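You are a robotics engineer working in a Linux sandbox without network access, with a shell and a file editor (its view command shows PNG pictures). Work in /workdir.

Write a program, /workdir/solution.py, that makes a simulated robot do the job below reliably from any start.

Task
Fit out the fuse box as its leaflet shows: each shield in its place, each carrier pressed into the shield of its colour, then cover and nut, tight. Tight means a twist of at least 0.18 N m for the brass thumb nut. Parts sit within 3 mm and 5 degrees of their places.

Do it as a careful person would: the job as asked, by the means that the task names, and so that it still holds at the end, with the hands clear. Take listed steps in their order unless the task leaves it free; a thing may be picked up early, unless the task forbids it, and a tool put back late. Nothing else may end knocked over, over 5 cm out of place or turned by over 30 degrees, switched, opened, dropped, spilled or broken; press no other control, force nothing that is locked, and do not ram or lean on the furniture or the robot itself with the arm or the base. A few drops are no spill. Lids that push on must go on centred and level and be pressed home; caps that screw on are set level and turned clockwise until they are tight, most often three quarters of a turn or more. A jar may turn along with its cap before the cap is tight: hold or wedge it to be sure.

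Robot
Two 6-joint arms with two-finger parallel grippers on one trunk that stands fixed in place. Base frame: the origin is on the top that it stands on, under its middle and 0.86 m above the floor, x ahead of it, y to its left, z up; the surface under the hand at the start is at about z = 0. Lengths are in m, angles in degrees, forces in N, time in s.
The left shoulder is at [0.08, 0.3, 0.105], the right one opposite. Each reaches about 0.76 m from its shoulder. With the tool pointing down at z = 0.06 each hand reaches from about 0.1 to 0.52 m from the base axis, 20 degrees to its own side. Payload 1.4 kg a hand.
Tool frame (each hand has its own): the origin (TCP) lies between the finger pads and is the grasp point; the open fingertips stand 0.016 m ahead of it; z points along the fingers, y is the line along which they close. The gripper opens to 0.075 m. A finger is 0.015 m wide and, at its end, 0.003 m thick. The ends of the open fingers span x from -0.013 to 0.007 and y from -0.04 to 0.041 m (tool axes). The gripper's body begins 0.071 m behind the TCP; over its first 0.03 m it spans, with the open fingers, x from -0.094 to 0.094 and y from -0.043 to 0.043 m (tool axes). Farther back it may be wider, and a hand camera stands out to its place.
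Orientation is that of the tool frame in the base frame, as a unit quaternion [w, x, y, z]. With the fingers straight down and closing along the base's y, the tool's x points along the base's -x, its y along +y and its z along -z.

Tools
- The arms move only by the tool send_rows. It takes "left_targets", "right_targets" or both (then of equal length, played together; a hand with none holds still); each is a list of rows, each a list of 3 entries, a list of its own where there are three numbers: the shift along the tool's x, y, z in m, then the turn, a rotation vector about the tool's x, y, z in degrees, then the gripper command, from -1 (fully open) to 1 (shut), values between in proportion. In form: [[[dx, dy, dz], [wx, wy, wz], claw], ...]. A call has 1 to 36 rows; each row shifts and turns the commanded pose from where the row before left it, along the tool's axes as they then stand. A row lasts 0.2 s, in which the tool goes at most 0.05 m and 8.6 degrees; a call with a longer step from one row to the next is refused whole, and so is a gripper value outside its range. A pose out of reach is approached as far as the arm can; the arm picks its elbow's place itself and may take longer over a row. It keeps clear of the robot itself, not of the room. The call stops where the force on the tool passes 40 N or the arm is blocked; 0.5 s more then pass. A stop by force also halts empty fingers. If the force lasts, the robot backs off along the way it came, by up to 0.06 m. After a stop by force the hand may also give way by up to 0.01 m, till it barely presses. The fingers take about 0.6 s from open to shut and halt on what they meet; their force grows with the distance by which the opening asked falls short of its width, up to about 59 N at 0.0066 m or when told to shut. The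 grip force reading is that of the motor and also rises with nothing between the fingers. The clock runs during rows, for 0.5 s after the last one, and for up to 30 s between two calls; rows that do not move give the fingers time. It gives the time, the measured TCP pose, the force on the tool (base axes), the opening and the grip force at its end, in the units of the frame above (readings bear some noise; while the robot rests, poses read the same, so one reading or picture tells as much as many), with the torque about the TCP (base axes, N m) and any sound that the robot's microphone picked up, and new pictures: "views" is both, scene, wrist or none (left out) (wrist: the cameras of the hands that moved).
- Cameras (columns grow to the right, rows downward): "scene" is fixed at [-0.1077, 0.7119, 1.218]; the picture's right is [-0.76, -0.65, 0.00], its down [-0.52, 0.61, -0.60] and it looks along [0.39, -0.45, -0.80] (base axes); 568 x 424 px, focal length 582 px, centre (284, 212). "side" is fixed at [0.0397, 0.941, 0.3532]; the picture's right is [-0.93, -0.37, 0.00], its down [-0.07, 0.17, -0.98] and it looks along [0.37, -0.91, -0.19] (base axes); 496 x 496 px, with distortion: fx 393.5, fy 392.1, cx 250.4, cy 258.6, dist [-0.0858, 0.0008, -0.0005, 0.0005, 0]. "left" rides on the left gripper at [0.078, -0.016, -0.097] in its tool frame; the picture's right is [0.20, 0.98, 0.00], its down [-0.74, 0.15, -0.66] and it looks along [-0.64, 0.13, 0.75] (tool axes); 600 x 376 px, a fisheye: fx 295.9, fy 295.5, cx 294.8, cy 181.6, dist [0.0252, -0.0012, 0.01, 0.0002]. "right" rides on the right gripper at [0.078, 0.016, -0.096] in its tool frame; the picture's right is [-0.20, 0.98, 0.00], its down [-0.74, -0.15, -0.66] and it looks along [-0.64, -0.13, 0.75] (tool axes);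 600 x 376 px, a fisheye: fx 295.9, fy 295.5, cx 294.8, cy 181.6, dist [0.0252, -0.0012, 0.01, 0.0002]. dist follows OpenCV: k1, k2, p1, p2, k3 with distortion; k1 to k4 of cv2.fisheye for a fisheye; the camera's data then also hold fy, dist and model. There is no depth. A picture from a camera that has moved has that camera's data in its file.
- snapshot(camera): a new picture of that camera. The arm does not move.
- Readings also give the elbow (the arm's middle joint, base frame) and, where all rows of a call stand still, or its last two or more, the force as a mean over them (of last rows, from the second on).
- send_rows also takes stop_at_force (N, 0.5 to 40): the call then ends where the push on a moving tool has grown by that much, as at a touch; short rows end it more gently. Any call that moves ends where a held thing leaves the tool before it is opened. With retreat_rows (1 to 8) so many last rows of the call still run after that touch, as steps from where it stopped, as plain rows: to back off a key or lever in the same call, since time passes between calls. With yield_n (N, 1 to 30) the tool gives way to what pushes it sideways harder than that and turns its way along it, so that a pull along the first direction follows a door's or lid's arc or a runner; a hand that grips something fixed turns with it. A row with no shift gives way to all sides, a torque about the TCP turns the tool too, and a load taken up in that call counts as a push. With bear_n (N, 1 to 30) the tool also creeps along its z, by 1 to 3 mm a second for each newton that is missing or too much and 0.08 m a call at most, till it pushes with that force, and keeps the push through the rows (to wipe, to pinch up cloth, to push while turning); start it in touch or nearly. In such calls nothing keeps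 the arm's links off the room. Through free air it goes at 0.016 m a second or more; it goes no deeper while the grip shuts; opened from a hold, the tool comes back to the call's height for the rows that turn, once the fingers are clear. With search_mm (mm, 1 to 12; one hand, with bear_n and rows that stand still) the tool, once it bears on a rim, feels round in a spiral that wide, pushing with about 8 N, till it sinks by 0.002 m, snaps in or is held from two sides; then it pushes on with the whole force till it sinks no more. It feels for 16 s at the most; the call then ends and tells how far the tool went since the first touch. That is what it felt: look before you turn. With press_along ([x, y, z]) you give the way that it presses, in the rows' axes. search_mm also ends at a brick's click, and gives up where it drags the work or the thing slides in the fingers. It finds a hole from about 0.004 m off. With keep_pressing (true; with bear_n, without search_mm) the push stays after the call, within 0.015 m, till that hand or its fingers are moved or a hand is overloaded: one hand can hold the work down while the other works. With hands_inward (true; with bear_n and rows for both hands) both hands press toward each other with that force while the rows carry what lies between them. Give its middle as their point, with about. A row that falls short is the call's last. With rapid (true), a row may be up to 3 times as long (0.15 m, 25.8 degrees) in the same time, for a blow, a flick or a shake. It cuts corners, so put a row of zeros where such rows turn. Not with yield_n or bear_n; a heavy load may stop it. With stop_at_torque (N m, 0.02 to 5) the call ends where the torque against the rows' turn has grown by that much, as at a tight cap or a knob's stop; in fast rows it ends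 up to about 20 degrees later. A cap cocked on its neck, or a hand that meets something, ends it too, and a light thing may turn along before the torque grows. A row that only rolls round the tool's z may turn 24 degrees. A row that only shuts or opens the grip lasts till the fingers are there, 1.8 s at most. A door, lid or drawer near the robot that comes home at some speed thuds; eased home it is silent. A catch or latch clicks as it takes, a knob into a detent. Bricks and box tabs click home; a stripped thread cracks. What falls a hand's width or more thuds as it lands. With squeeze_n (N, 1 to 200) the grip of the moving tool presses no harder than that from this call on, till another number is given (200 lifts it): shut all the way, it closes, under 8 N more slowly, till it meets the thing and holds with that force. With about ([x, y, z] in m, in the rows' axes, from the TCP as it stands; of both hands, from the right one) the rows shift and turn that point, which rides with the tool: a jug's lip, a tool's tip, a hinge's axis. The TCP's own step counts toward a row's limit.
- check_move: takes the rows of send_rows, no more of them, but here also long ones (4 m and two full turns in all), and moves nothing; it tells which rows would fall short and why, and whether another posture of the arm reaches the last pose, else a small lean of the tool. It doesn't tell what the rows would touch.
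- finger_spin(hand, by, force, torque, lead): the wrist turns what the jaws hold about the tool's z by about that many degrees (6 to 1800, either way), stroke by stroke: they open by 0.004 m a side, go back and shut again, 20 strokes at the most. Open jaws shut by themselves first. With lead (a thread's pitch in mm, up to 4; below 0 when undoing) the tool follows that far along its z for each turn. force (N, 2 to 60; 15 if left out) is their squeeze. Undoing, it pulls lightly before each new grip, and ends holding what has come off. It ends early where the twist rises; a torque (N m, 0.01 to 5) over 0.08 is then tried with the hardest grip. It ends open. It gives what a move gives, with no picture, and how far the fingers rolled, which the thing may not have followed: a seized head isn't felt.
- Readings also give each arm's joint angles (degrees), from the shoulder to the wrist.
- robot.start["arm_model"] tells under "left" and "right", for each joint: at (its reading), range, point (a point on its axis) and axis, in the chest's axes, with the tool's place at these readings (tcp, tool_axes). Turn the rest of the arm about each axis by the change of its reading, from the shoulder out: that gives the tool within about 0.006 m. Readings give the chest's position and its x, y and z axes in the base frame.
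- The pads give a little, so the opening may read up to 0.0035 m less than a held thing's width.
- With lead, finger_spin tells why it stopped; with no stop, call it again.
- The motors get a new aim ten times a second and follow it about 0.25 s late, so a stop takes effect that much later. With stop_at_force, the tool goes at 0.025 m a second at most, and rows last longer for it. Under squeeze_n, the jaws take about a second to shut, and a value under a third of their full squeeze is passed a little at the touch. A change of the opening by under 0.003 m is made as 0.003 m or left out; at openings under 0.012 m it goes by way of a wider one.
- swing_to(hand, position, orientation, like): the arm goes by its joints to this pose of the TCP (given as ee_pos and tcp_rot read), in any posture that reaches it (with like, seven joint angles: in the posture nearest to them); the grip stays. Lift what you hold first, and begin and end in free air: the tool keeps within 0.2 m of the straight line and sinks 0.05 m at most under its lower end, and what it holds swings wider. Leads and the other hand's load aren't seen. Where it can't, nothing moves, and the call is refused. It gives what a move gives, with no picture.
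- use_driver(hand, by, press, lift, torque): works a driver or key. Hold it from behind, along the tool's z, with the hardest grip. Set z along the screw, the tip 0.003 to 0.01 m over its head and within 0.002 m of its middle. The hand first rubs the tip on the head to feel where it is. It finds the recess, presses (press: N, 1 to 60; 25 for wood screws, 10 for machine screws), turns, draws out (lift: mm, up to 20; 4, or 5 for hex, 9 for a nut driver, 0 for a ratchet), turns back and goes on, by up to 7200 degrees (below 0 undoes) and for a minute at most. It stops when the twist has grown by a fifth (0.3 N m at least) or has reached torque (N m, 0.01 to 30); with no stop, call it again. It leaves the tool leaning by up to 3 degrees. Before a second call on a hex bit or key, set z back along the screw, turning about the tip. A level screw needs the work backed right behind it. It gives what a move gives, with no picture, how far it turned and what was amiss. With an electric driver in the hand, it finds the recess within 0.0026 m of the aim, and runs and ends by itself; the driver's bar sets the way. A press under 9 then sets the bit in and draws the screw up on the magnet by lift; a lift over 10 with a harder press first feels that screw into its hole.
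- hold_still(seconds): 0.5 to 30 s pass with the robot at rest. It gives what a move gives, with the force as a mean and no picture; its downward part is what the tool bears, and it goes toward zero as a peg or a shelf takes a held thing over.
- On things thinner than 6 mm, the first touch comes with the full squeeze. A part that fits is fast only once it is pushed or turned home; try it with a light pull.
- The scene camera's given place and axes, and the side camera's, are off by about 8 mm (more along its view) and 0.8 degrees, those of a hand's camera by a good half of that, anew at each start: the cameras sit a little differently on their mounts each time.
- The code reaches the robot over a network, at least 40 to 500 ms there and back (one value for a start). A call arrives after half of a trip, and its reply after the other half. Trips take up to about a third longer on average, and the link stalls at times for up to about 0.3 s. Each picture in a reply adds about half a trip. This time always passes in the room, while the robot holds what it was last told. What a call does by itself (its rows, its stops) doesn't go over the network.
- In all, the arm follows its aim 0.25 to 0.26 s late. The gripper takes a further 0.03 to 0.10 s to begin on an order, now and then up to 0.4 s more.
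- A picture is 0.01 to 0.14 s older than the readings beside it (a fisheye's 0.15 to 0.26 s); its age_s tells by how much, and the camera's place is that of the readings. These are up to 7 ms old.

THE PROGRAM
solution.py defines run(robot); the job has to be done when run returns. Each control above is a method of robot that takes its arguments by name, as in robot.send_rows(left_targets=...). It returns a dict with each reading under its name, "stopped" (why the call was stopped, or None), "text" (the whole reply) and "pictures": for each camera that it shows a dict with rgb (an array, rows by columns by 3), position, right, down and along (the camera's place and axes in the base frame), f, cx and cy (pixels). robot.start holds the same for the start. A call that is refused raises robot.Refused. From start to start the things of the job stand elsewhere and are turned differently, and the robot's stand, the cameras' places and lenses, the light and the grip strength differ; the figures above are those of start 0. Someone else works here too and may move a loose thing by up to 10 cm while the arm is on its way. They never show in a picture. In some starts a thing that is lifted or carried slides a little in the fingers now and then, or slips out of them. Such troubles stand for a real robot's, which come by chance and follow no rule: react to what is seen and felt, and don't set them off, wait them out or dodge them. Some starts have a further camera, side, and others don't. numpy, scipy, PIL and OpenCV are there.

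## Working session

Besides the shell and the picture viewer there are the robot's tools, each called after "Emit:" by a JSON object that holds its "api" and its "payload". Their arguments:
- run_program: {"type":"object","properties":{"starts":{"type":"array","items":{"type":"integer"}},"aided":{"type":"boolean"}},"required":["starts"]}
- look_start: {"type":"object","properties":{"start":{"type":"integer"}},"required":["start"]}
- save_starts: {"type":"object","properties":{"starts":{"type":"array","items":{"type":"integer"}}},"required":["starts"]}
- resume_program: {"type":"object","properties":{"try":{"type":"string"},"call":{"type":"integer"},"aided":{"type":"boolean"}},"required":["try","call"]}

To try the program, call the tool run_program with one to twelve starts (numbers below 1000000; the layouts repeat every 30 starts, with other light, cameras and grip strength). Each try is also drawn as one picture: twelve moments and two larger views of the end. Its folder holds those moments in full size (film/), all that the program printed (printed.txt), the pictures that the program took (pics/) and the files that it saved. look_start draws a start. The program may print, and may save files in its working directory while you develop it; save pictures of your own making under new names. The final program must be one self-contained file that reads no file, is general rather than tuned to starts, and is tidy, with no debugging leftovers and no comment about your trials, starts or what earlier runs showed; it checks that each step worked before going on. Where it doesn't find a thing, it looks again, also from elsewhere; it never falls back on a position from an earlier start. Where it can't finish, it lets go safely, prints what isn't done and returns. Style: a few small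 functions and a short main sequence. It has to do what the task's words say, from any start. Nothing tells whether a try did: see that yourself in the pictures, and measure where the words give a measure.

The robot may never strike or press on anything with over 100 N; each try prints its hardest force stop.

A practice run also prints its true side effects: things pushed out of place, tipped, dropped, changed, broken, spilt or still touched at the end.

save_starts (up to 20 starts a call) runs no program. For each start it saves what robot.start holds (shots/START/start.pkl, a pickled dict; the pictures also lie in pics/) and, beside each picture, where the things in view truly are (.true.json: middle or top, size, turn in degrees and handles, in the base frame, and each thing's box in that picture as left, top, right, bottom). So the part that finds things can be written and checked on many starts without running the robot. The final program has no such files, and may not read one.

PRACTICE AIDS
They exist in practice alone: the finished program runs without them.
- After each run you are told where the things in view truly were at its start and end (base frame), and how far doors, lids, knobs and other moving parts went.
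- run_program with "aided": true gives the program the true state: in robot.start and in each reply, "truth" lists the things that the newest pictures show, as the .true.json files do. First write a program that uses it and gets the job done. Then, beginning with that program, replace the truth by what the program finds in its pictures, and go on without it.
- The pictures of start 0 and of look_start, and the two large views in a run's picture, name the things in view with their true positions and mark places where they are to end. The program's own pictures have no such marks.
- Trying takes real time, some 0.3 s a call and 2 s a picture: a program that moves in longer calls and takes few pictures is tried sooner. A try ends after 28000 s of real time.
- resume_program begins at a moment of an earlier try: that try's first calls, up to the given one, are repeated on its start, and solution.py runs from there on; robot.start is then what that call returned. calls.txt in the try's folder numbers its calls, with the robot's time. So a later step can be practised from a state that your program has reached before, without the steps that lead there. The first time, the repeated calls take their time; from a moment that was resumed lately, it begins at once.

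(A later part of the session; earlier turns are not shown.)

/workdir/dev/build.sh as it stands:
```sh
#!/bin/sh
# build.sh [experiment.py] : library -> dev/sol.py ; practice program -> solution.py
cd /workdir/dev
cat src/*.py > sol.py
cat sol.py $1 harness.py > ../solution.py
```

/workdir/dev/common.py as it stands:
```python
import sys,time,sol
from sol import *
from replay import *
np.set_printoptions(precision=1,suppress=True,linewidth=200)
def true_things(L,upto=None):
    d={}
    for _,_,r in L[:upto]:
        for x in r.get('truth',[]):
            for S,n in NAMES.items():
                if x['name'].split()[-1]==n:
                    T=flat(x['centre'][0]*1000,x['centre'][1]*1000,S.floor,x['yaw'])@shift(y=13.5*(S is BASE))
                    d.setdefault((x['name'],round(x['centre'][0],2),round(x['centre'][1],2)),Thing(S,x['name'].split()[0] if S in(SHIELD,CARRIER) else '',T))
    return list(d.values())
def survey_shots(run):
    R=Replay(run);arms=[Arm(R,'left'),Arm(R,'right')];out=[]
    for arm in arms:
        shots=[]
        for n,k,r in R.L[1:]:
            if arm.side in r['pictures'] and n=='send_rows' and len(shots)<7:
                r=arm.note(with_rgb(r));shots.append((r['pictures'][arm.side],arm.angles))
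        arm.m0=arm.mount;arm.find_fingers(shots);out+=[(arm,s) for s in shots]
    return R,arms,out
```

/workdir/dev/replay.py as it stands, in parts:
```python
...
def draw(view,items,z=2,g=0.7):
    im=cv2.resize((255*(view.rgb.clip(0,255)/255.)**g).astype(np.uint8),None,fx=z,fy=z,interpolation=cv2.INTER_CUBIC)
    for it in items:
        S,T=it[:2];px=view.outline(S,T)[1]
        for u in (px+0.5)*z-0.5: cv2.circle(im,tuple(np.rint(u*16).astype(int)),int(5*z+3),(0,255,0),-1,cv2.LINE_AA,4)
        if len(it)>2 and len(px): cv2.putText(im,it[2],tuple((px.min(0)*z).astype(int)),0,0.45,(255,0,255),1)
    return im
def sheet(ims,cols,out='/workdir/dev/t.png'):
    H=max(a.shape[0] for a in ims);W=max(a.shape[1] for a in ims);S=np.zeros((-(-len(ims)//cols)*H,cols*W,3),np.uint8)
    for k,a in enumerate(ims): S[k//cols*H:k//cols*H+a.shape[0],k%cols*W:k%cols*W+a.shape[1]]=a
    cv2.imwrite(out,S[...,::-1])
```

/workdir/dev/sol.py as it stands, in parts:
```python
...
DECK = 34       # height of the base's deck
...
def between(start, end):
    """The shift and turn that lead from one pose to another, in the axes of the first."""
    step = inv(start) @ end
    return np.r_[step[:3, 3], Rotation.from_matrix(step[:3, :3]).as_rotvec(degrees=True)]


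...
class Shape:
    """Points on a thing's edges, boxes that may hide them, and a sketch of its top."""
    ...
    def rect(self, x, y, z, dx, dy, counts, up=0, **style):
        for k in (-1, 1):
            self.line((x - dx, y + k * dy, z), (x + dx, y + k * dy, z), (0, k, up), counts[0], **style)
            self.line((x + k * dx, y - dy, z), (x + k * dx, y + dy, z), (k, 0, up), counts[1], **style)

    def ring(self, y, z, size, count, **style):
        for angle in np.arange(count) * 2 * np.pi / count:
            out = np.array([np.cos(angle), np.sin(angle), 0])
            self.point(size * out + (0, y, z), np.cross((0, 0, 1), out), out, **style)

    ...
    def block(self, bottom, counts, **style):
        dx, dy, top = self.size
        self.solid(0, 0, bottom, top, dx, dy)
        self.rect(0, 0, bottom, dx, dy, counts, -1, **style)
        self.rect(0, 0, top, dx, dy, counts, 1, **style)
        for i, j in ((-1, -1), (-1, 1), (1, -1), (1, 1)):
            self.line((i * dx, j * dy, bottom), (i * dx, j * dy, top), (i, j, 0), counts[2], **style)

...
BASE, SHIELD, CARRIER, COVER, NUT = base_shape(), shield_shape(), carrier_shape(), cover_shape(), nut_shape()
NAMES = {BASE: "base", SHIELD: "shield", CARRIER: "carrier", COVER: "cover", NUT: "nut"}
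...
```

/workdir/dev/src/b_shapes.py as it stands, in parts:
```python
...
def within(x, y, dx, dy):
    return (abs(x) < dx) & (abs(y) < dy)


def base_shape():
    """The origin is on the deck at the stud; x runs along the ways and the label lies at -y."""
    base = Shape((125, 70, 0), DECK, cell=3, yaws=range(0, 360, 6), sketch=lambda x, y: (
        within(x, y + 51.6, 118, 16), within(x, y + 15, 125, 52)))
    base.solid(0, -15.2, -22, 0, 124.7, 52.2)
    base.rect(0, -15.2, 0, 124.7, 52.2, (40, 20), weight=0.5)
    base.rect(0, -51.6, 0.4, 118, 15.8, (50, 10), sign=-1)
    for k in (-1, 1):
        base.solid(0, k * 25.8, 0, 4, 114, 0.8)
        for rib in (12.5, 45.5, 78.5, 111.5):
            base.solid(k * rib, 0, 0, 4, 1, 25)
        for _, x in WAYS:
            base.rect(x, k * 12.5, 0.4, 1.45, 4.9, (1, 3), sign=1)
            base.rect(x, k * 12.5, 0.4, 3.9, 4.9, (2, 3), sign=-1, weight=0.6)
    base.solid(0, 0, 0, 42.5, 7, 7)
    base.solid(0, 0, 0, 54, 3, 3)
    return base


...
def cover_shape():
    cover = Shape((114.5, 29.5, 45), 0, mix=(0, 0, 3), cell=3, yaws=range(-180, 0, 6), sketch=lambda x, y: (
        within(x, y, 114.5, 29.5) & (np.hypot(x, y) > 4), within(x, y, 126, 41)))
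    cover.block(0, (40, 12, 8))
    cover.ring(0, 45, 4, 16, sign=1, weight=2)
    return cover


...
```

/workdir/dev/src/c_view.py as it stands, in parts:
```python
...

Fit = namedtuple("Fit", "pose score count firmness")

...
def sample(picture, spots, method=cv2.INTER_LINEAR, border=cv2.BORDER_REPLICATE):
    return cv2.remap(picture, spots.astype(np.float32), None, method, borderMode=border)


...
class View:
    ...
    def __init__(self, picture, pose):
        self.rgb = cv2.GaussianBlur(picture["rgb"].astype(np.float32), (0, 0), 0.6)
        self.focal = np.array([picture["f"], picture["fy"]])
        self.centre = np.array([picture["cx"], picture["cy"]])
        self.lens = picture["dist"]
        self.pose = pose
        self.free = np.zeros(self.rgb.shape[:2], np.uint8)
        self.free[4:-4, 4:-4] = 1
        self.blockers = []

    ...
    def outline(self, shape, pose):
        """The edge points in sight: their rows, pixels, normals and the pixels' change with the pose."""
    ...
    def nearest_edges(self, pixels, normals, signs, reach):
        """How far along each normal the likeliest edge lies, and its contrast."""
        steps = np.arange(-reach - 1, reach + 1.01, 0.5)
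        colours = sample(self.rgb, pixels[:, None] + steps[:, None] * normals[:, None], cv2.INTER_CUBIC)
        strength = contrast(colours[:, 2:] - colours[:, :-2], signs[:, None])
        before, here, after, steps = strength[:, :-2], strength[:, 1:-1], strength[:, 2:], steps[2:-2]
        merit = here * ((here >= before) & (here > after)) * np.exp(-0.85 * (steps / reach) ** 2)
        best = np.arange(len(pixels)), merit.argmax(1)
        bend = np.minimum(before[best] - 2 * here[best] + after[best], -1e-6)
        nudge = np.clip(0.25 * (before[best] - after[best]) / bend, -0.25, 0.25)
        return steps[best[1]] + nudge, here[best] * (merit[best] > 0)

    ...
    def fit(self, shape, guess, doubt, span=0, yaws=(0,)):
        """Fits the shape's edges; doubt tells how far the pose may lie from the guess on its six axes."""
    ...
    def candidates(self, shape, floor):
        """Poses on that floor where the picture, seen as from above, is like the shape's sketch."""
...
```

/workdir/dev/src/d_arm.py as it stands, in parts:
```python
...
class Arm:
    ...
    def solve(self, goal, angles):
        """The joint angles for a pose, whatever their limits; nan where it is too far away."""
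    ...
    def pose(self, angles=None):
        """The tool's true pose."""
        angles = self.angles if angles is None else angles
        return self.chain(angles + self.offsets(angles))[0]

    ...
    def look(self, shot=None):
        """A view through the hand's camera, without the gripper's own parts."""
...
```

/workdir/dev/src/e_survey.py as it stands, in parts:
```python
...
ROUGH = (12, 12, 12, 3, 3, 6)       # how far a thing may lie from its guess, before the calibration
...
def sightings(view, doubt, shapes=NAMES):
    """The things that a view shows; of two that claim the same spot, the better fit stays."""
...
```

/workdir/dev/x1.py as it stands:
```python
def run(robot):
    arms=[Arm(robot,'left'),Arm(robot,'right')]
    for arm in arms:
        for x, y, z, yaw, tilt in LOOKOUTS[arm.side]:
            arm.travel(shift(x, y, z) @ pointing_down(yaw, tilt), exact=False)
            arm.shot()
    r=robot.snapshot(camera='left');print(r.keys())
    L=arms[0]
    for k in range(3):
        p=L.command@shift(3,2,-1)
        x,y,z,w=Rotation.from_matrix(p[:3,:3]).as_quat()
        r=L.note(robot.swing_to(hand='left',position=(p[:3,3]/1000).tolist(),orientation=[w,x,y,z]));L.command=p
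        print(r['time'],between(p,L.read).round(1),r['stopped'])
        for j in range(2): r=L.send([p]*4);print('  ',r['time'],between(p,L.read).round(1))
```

View /workdir/dev/t.png

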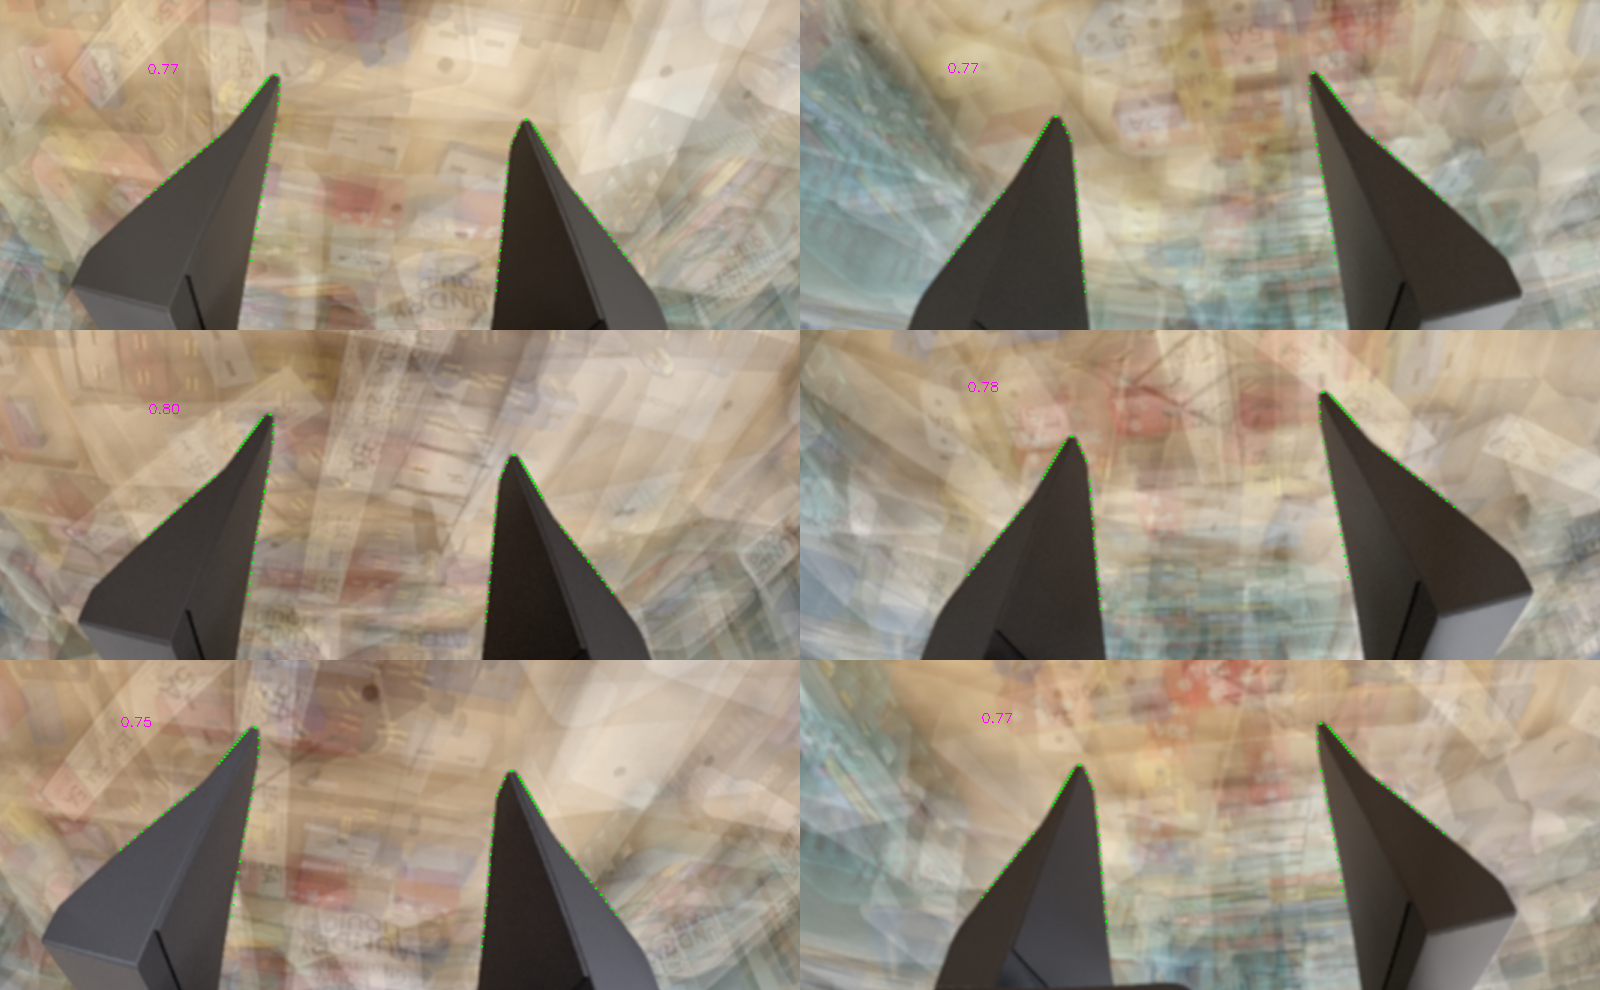

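```bash
cd /workdir/dev && python3 - <<'E'
s=open('src/c_view.py').read()
s=s.replace('''        self.rgb = cv2.GaussianBlur(picture["rgb"].astype(np.float32), (0, 0), 0.6)
''','''        self.light = cv2.GaussianBlur(np.float32(picture["rgb"] / 255) ** GAMMA, (0, 0), 0.6)
        self.rgb = 255 * self.light ** (1 / GAMMA)
''')
s=s.replace('''        colours = sample(self.rgb, pixels[:, None] + steps[:, None] * normals[:, None], cv2.INTER_CUBIC)
''','''        light = sample(self.light, pixels[:, None] + steps[:, None] * normals[:, None], cv2.INTER_CUBIC)
        colours = light * 255 / GAMMA * (abs(light.mean(1, keepdims=True)) + 0.002) ** (1 / GAMMA - 1)
''')
s=s.replace('Fit = namedtuple','GAMMA = 2.2\nFit = namedtuple')
open('src/c_view.py','w').write(s)
E
./build.sh x1.py
cat > geo2.py <<'E'
from common import *
def adjust(build,G,free,data,rounds=5,doubt=ROUGH,bias=True,quiet=False):
    """data: [view,pose]; returns geometry and the edge bias (px toward the bright side)"""
    G=dict(G);B=0.
    for it in range(rounds):
        S=build(G);S.edges=np.c_[S.edges,np.arange(len(S.edges))]
        dP=np.stack([(build({**G,f:G[f]+.01}).edges[:,:3]-S.edges[:,:3])/.01 for f in free],-1)
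        H=np.eye(len(free)+1)*.3;b=np.zeros(len(free)+1);sc=[];rms=[]
        for d in data:
            v=d[0];f=v.fit(S,d[1],doubt);d[1]=f.pose;sc.append(f.score)
            if f.score<.35: continue
            e,px,n,J=v.outline(S,f.pose);g,st=v.nearest_edges(px,n,e[:,9],2)
            a,c=sample(v.rgb,(px+(g[:,None]+1.5)*n)[None])[0].mean(1),sample(v.rgb,(px+(g[:,None]-1.5)*n)[None])[0].mean(1)
            w=e[:,10]*st**2/(st**2+36)/(1+(g/(1.2 if it<2 else .7))**2)**2
            Jg=np.c_[np.einsum('nk,nkf->nf',J[:,:3],dP[e[:,12].astype(int)]),(a-c)/(a+c+1)*2*bias]
            Ai=inv(J.T@(J*w[:,None])+np.diag(1/np.square(doubt)));C=J.T@(Jg*w[:,None])
            H+=Jg.T@(Jg*w[:,None])-C.T@Ai@C;b+=Jg.T@(w*g)-C.T@Ai@(J.T@(w*g));rms.append(np.sqrt((w*g*g).sum()/w.sum()))
        x=np.linalg.solve(H,b)
        for f,v in zip(free,x): G[f]+=v*1.2
    print('n',len(data),'score %.3f rms %.3f bias %.2f'%(np.mean(sc),np.mean(rms),x[-1]),{k:round(float(v),2) for k,v in G.items()})
    return G
def shield(g):
    S=Shape((g['dx'],g['dy'],g['h']));S.block(0,(6,10,2))
    for k in(-1,1): S.rect(0,k*g['cy'],g['h'],g['sx'],g['sy'],(2,4),sign=1)
    return S
def carrier(g):
    S=Shape((g['dx'],g['dy'],47));S.block(g['z0'],(6,10,5),radius=RAD[0])
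    for k in(-1,1): S.ring(k*g['cy'],47+g['dz'],g['r'],10)
    return S
def cover(g):
    S=Shape((g['dx'],g['dy'],g['h']));S.block(0,(40,12,8));S.ring(0,g['h'],g['r'],16,sign=1,weight=2);return S
def base(g):
    S=Shape();S.boxes=BASE.boxes
    S.rect(0,g['yc'],0,g['bx'],g['by'],(40,20),weight=.5);S.rect(0,g['ly'],g['lz'],g['lx'],g['lw'],(50,10),sign=-1)
    for k in(-1,1):
        for j in(-1,1):
            for m in range(3):
                x=j*(g['w1']+m*g['pitch'])
                S.rect(x,k*g['cy'],g['cz'],g['sx'],g['sy'],(1,3),sign=1);S.rect(x,k*g['cy'],g['cz'],g['br'],g['sy'],(2,3),sign=-1,weight=.6)
    return S
RAD=[2.]
MODELS={SHIELD:(shield,dict(h=12.,dx=13.,dy=23.,cy=12.,sx=2.15,sy=5.45),['h','dx','cy','sx','sy']),
 CARRIER:(carrier,dict(z0=22.,dx=12.,dy=22.,cy=13.3,r=2.7,dz=0.),['z0','dx','cy','r','dz']),
 COVER:(cover,dict(dx=114.5,dy=29.5,h=45.,r=4.),['dy','h','r']),
 BASE:(base,dict(yc=-15.2,bx=124.7,by=52.2,ly=-51.6,lz=.4,lx=118.,lw=15.8,w1=29.,pitch=33.,cy=12.5,cz=.4,sx=1.45,sy=4.9,br=3.9),['yc','bx','by','ly','lz','lx','lw','w1','cy','cz','sx','sy','br'])}
E
cat > t14.py <<'E'
from geo2 import *
for gam in(1,1.6,2.2):
    sol.GAMMA=gam;data={S:[] for S in MODELS};print('gamma',gam)
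    for run in('005_start3','005_start4','005_start10'):
        R,arms,shots=survey_shots(run);TT=true_things(R.L)
        for arm,shot in shots:
            v=arm.look(shot)
            for th in TT:
                if th.shape is NUT or len(v.outline(th.shape,th.pose)[0])<0.4*len(th.shape.edges) or norm(th.pose[:3,3]-v.pose[:3,3])>(235 if th.shape in(SHIELD,CARRIER) else 300): continue
                f=v.fit(th.shape,th.pose,ROUGH,20,(-3,0,3));f=v.fit(th.shape,f.pose,ROUGH)
                if f.score>.45: data[th.shape].append([v,f.pose])
    for S,(b,G,free) in MODELS.items(): print(NAMES[S],end=' ');adjust(b,G,free,data[S])
E
time python3 t14.py
```

```text
gamma 1
shield n 9 score 0.735 rms 0.214 bias -0.16 {'h': 11.2, 'dx': 12.96, 'dy': 23.0, 'cy': 12.02, 'sx': 2.08, 'sy': 5.35}
carrier n 11 score 0.597 rms 0.288 bias -0.23 {'z0': 21.78, 'dx': 11.8, 'dy': 22.0, 'cy': 13.48, 'r': 2.73, 'dz': -0.28}
cover n 6 score 0.787 rms 0.184 bias -0.21 {'dx': 114.5, 'dy': 29.33, 'h': 44.44, 'r': 4.17}
base n 14 score 0.693 rms 0.216 bias 0.02 {'yc': -15.21, 'bx': 124.67, 'by': 52.18, 'ly': -51.59, 'lz': 0.54, 'lx': 117.94, 'lw': 15.83, 'w1': 28.89, 'pitch': 33.0, 'cy': 12.36, 'cz': 0.3, 'sx': 1.45, 'sy': 5.05, 'br': 3.9}
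gamma 1.6
shield n 9 score 0.756 rms 0.203 bias -0.03 {'h': 11.29, 'dx': 12.98, 'dy': 23.0, 'cy': 12.04, 'sx': 2.1, 'sy': 5.41}
carrier n 11 score 0.643 rms 0.268 bias -0.12 {'z0': 21.21, 'dx': 11.81, 'dy': 22.0, 'cy': 13.47, 'r': 2.74, 'dz': -0.34}
cover n 6 score 0.833 rms 0.157 bias -0.12 {'dx': 114.5, 'dy': 29.29, 'h': 44.42, 'r': 4.27}
base n 13 score 0.682 rms 0.230 bias 0.11 {'yc': -15.03, 'bx': 124.64, 'by': 52.16, 'ly': -51.47, 'lz': 0.51, 'lx': 117.79, 'lw': 15.76, 'w1': 28.87, 'pitch': 33.0, 'cy': 12.35, 'cz': 0.26, 'sx': 1.51, 'sy': 4.96, 'br': 3.92}
gamma 2.2
shield n 9 score 0.745 rms 0.201 bias 0.07 {'h': 11.33, 'dx': 12.95, 'dy': 23.0, 'cy': 12.02, 'sx': 2.12, 'sy': 5.44}
carrier n 11 score 0.647 rms 0.257 bias 0.02 {'z0': 21.8, 'dx': 11.94, 'dy': 22.0, 'cy': 13.5, 'r': 2.76, 'dz': -0.39}
cover n 6 score 0.843 rms 0.150 bias -0.06 {'dx': 114.5, 'dy': 29.27, 'h': 44.3, 'r': 4.32}
base n 13 score 0.641 rms 0.253 bias 0.19 {'yc': -14.94, 'bx': 124.6, 'by': 52.13, 'ly': -51.4, 'lz': 0.45, 'lx': 117.69, 'lw': 15.7, 'w1': 28.85, 'pitch': 33.0, 'cy': 12.36, 'cz': 0.22, 'sx': 1.53, 'sy': 4.93, 'br': 3.95}
real	0m19.154s
user	0m18.664s
sys	0m0.620s
```

```bash
cd /workdir/dev && python3 - <<'E'
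s=open('src/c_view.py').read()
s=s.replace('GAMMA = 2.2\n','GAMMA = 2\n')
open('src/c_view.py','w').write(s)
s=open('src/b_shapes.py').read()
s=s.replace('13.3','13.5').replace('(114.5, 29.5, 45)','(114.5, 29.3, 44.5)').replace('cover.ring(0, 45, 4,','cover.ring(0, 44.5, 4.3,')
s=s.replace('base.rect(0, -15.2, 0, 124.7, 52.2,','base.rect(0, -15, 0, 124.6, 52.1,').replace('base.rect(0, -51.6, 0.4, 118, 15.8,','base.rect(0, -51.4, 0.4, 117.8, 15.8,').replace('k * 12.5, 0.4, 1.45, 4.9','k * 12.35, 0.3, 1.5, 4.95').replace('k * 12.5, 0.4, 3.9, 4.9','k * 12.35, 0.3, 3.95, 4.95')
s=s.replace('''        within(x, y + 51.6, 118, 16), within(x, y + 15, 125, 52)))''','''        within(x, y + 51.4, 118, 16) + 0.5 * ~within(x, y + 15, 131, 60), within(x, y + 15, 142, 70)))''').replace('Shape((125, 70, 0)','Shape((135, 80, 0)')
open('src/b_shapes.py','w').write(s)
E
./build.sh x1.py
cat > t15.py <<'E'
from common import *
import cProfile,pstats
ims=[]
for run in sys.argv[1:]:
    R,arms,shots=survey_shots(run);B=[t for t in true_things(R.L) if t.shape is BASE][0].pose
    for arm,shot in shots:
        v=arm.look(shot);n=len(v.outline(BASE,B)[0])
        if n<130: continue
        t=time.time();C=v.candidates(BASE,DECK);t=time.time()-t;o=[];it=[]
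        for g in C:
            f=v.fit(BASE,g,ROUGH,14,(-4,-2,0,2,4));f=v.fit(BASE,f.pose,ROUGH);o.append((between(B,g)[[0,1,5]],between(B,f.pose)[[0,1,5]],round(f.score,2),f.count));it.append((BASE,f.pose,'%.2f'%f.score))
        print(arm.side,n,len(BASE.edges),'%.2f'%t,*o[:2]);ims.append(draw(v,it[:1],1))
sheet(ims[:15],3)
cProfile.run('sightings(arms[0].look(shots[3][1]),ROUGH)','/tmp/p');pstats.Stats('/tmp/p').sort_stats('cumtime').print_stats(9)
E
python3 t15.py 005_start3 005_start10 | cut -c1-220
```

```text
left 303 456 0.69 (array([  19.5,   13.6, -178. ]), array([  11.2,    7.9, -175.9]), np.float64(0.38), 429) (array([   9.6,  127.3, -166. ]), array([  16.4,  132.9, -168.4]), np.float64(0.17), 298)
left 257 456 0.69 (array([  45.1,   17.5, -178. ]), array([  46.7,    5.2, -176.1]), np.float64(0.25), 389) (array([-41.1, 248.6,   8. ]), array([-35.5, 250.5,  11.4]), np.float64(0.25), 408)
left 354 456 0.69 (array([   0.8,   17.8, -178. ]), array([   7. ,   10.7, -176. ]), np.float64(0.45), 357) (array([ -12.1,  128.4, -166. ]), array([  -0.4,  120.8, -168.1]), np.float64(0.19), 377)
right 285 456 0.70 (array([ 206.6, -191.7, -178. ]), array([ 216.2, -199.5, -177.6]), np.float64(0.06), 317)
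right 227 456 0.71 (array([239. , 203.8,   2. ]), array([248.5, 213. ,   1.2]), np.float64(0.23), 361) (array([268.9, 204.8,   2. ]), array([273.7, 204.3,   2.3]), np.float64(0.16), 371)
right 343 456 0.71 (array([  29.3,    2.3, -178. ]), array([ 22.2,  -1.1, 178.3]), np.float64(0.17), 421) (array([ -24.6,    0.4, -178. ]), array([  -7.8,    4.2, -178.5]), np.float64(0.16), 415)
right 408 456 0.70 (array([  39.5,    1.3, -178. ]), array([  31.7,   -1.8, -178.8]), np.float64(0.23), 376) (array([225. , 190.9,   2. ]), array([222.9, 191.9,   3.2]), np.float64(0.21), 402)
left 327 456 0.69 (array([   8.9,   11. , -179. ]), array([   9. ,    6.4, -177.3]), np.float64(0.43), 440) (array([-24.8, 220.5,   1. ]), array([-24.8, 221.6,   3.9]), np.float64(0.19), 287)
left 356 456 0.69 (array([17.1,  2.4,  1. ]), array([10.8,  1.8,  2.2]), np.float64(0.6), 366) (array([-52.7, 220.2,   1. ]), array([-59.8, 219.6,   3.9]), np.float64(0.19), 408)
left 212 456 0.69 (array([ 24.8, 203.4,  -5. ]), array([ 12.4, 212.4,   0.4]), np.float64(0.2), 410) (array([-26.2, 205.5,   1. ]), array([-30.8, 204.8,   1.1]), np.float64(0.24), 320)
left 340 456 0.69 (array([ 35. , 228.6,   1. ]), array([ 48.6, 235.8,   6.1]), np.float64(0.17), 416) (array([ 92. , 229.6,   1. ]), array([ 88.6, 239.3,   0.2]), np.float64(0.13), 410)
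right 232 456 0.68 (array([344.9, 170.7,   1. ]), array([348.3, 155.1,   5.8]), np.float64(0.13), 283) (array([ 598. ,  112.1, -179. ]), array([601. , 114.3, 174.7]), np.float64(0.06), 400)
right 378 456 0.70 (array([ 157.8, -211.9, -179. ]), array([ 162.4, -230.4, -176.2]), np.float64(0.1), 308) (array([333.7, 193.3,   1. ]), array([328.5, 186.5,   0.6]), np.float64(0.16), 324)
right 316 456 0.70 (array([259.3, 180. ,   7. ]), array([258.6, 172.1,  -1.9]), np.float64(0.17), 359) (array([  70.3,    8.7, -179. ]), array([ 61.9,   6.7, 179.7]), np.float64(0.2), 421)
right 362 456 0.71 (array([ 6.5, -0.6,  1. ]), array([ 2.5,  0.8, -0.6]), np.float64(0.54), 360) (array([-35.5,  -1.4,   1. ]), array([-23.4,   0.9,  -0.6]), np.float64(0.34), 354)
right 394 456 0.72 (array([-61.2,  -0.1,   1. ]), array([-31. ,   3.6,  -0.7]), np.float64(0.43), 395) (array([-34.2,   0.4,   1. ]), array([-22.1,   4.3,  -0.7]), np.float64(0.41), 383)
Wed Dec 30 14:12:43 2026    /tmp/p

         378914 function calls in 3.473 seconds

   Ordered by: cumulative time
   List reduced from 211 to 9 due to restriction <9>

   ncalls  tottime  percall  cumtime  percall filename:lineno(function)
        1    0.000    0.000    3.473    3.473 {built-in method builtins.exec}
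        1    0.001    0.001    3.473    3.473 <string>:1(<module>)
        1    0.002    0.002    3.468    3.468 /workdir/dev/sol.py:552(sightings)
        5    0.044    0.009    2.444    0.489 /workdir/dev/sol.py:330(candidates)
      889    0.002    0.000    2.297    0.003 /workdir/dev/sol.py:344(<genexpr>)
      762    2.295    0.003    2.295    0.003 {filter2D}
       64    0.032    0.001    1.020    0.016 /workdir/dev/sol.py:312(fit)
       32    0.132    0.004    0.513    0.016 /workdir/dev/sol.py:288(sweep)
      608    0.046    0.000    0.334    0.001 /workdir/dev/sol.py:257(outline)
```

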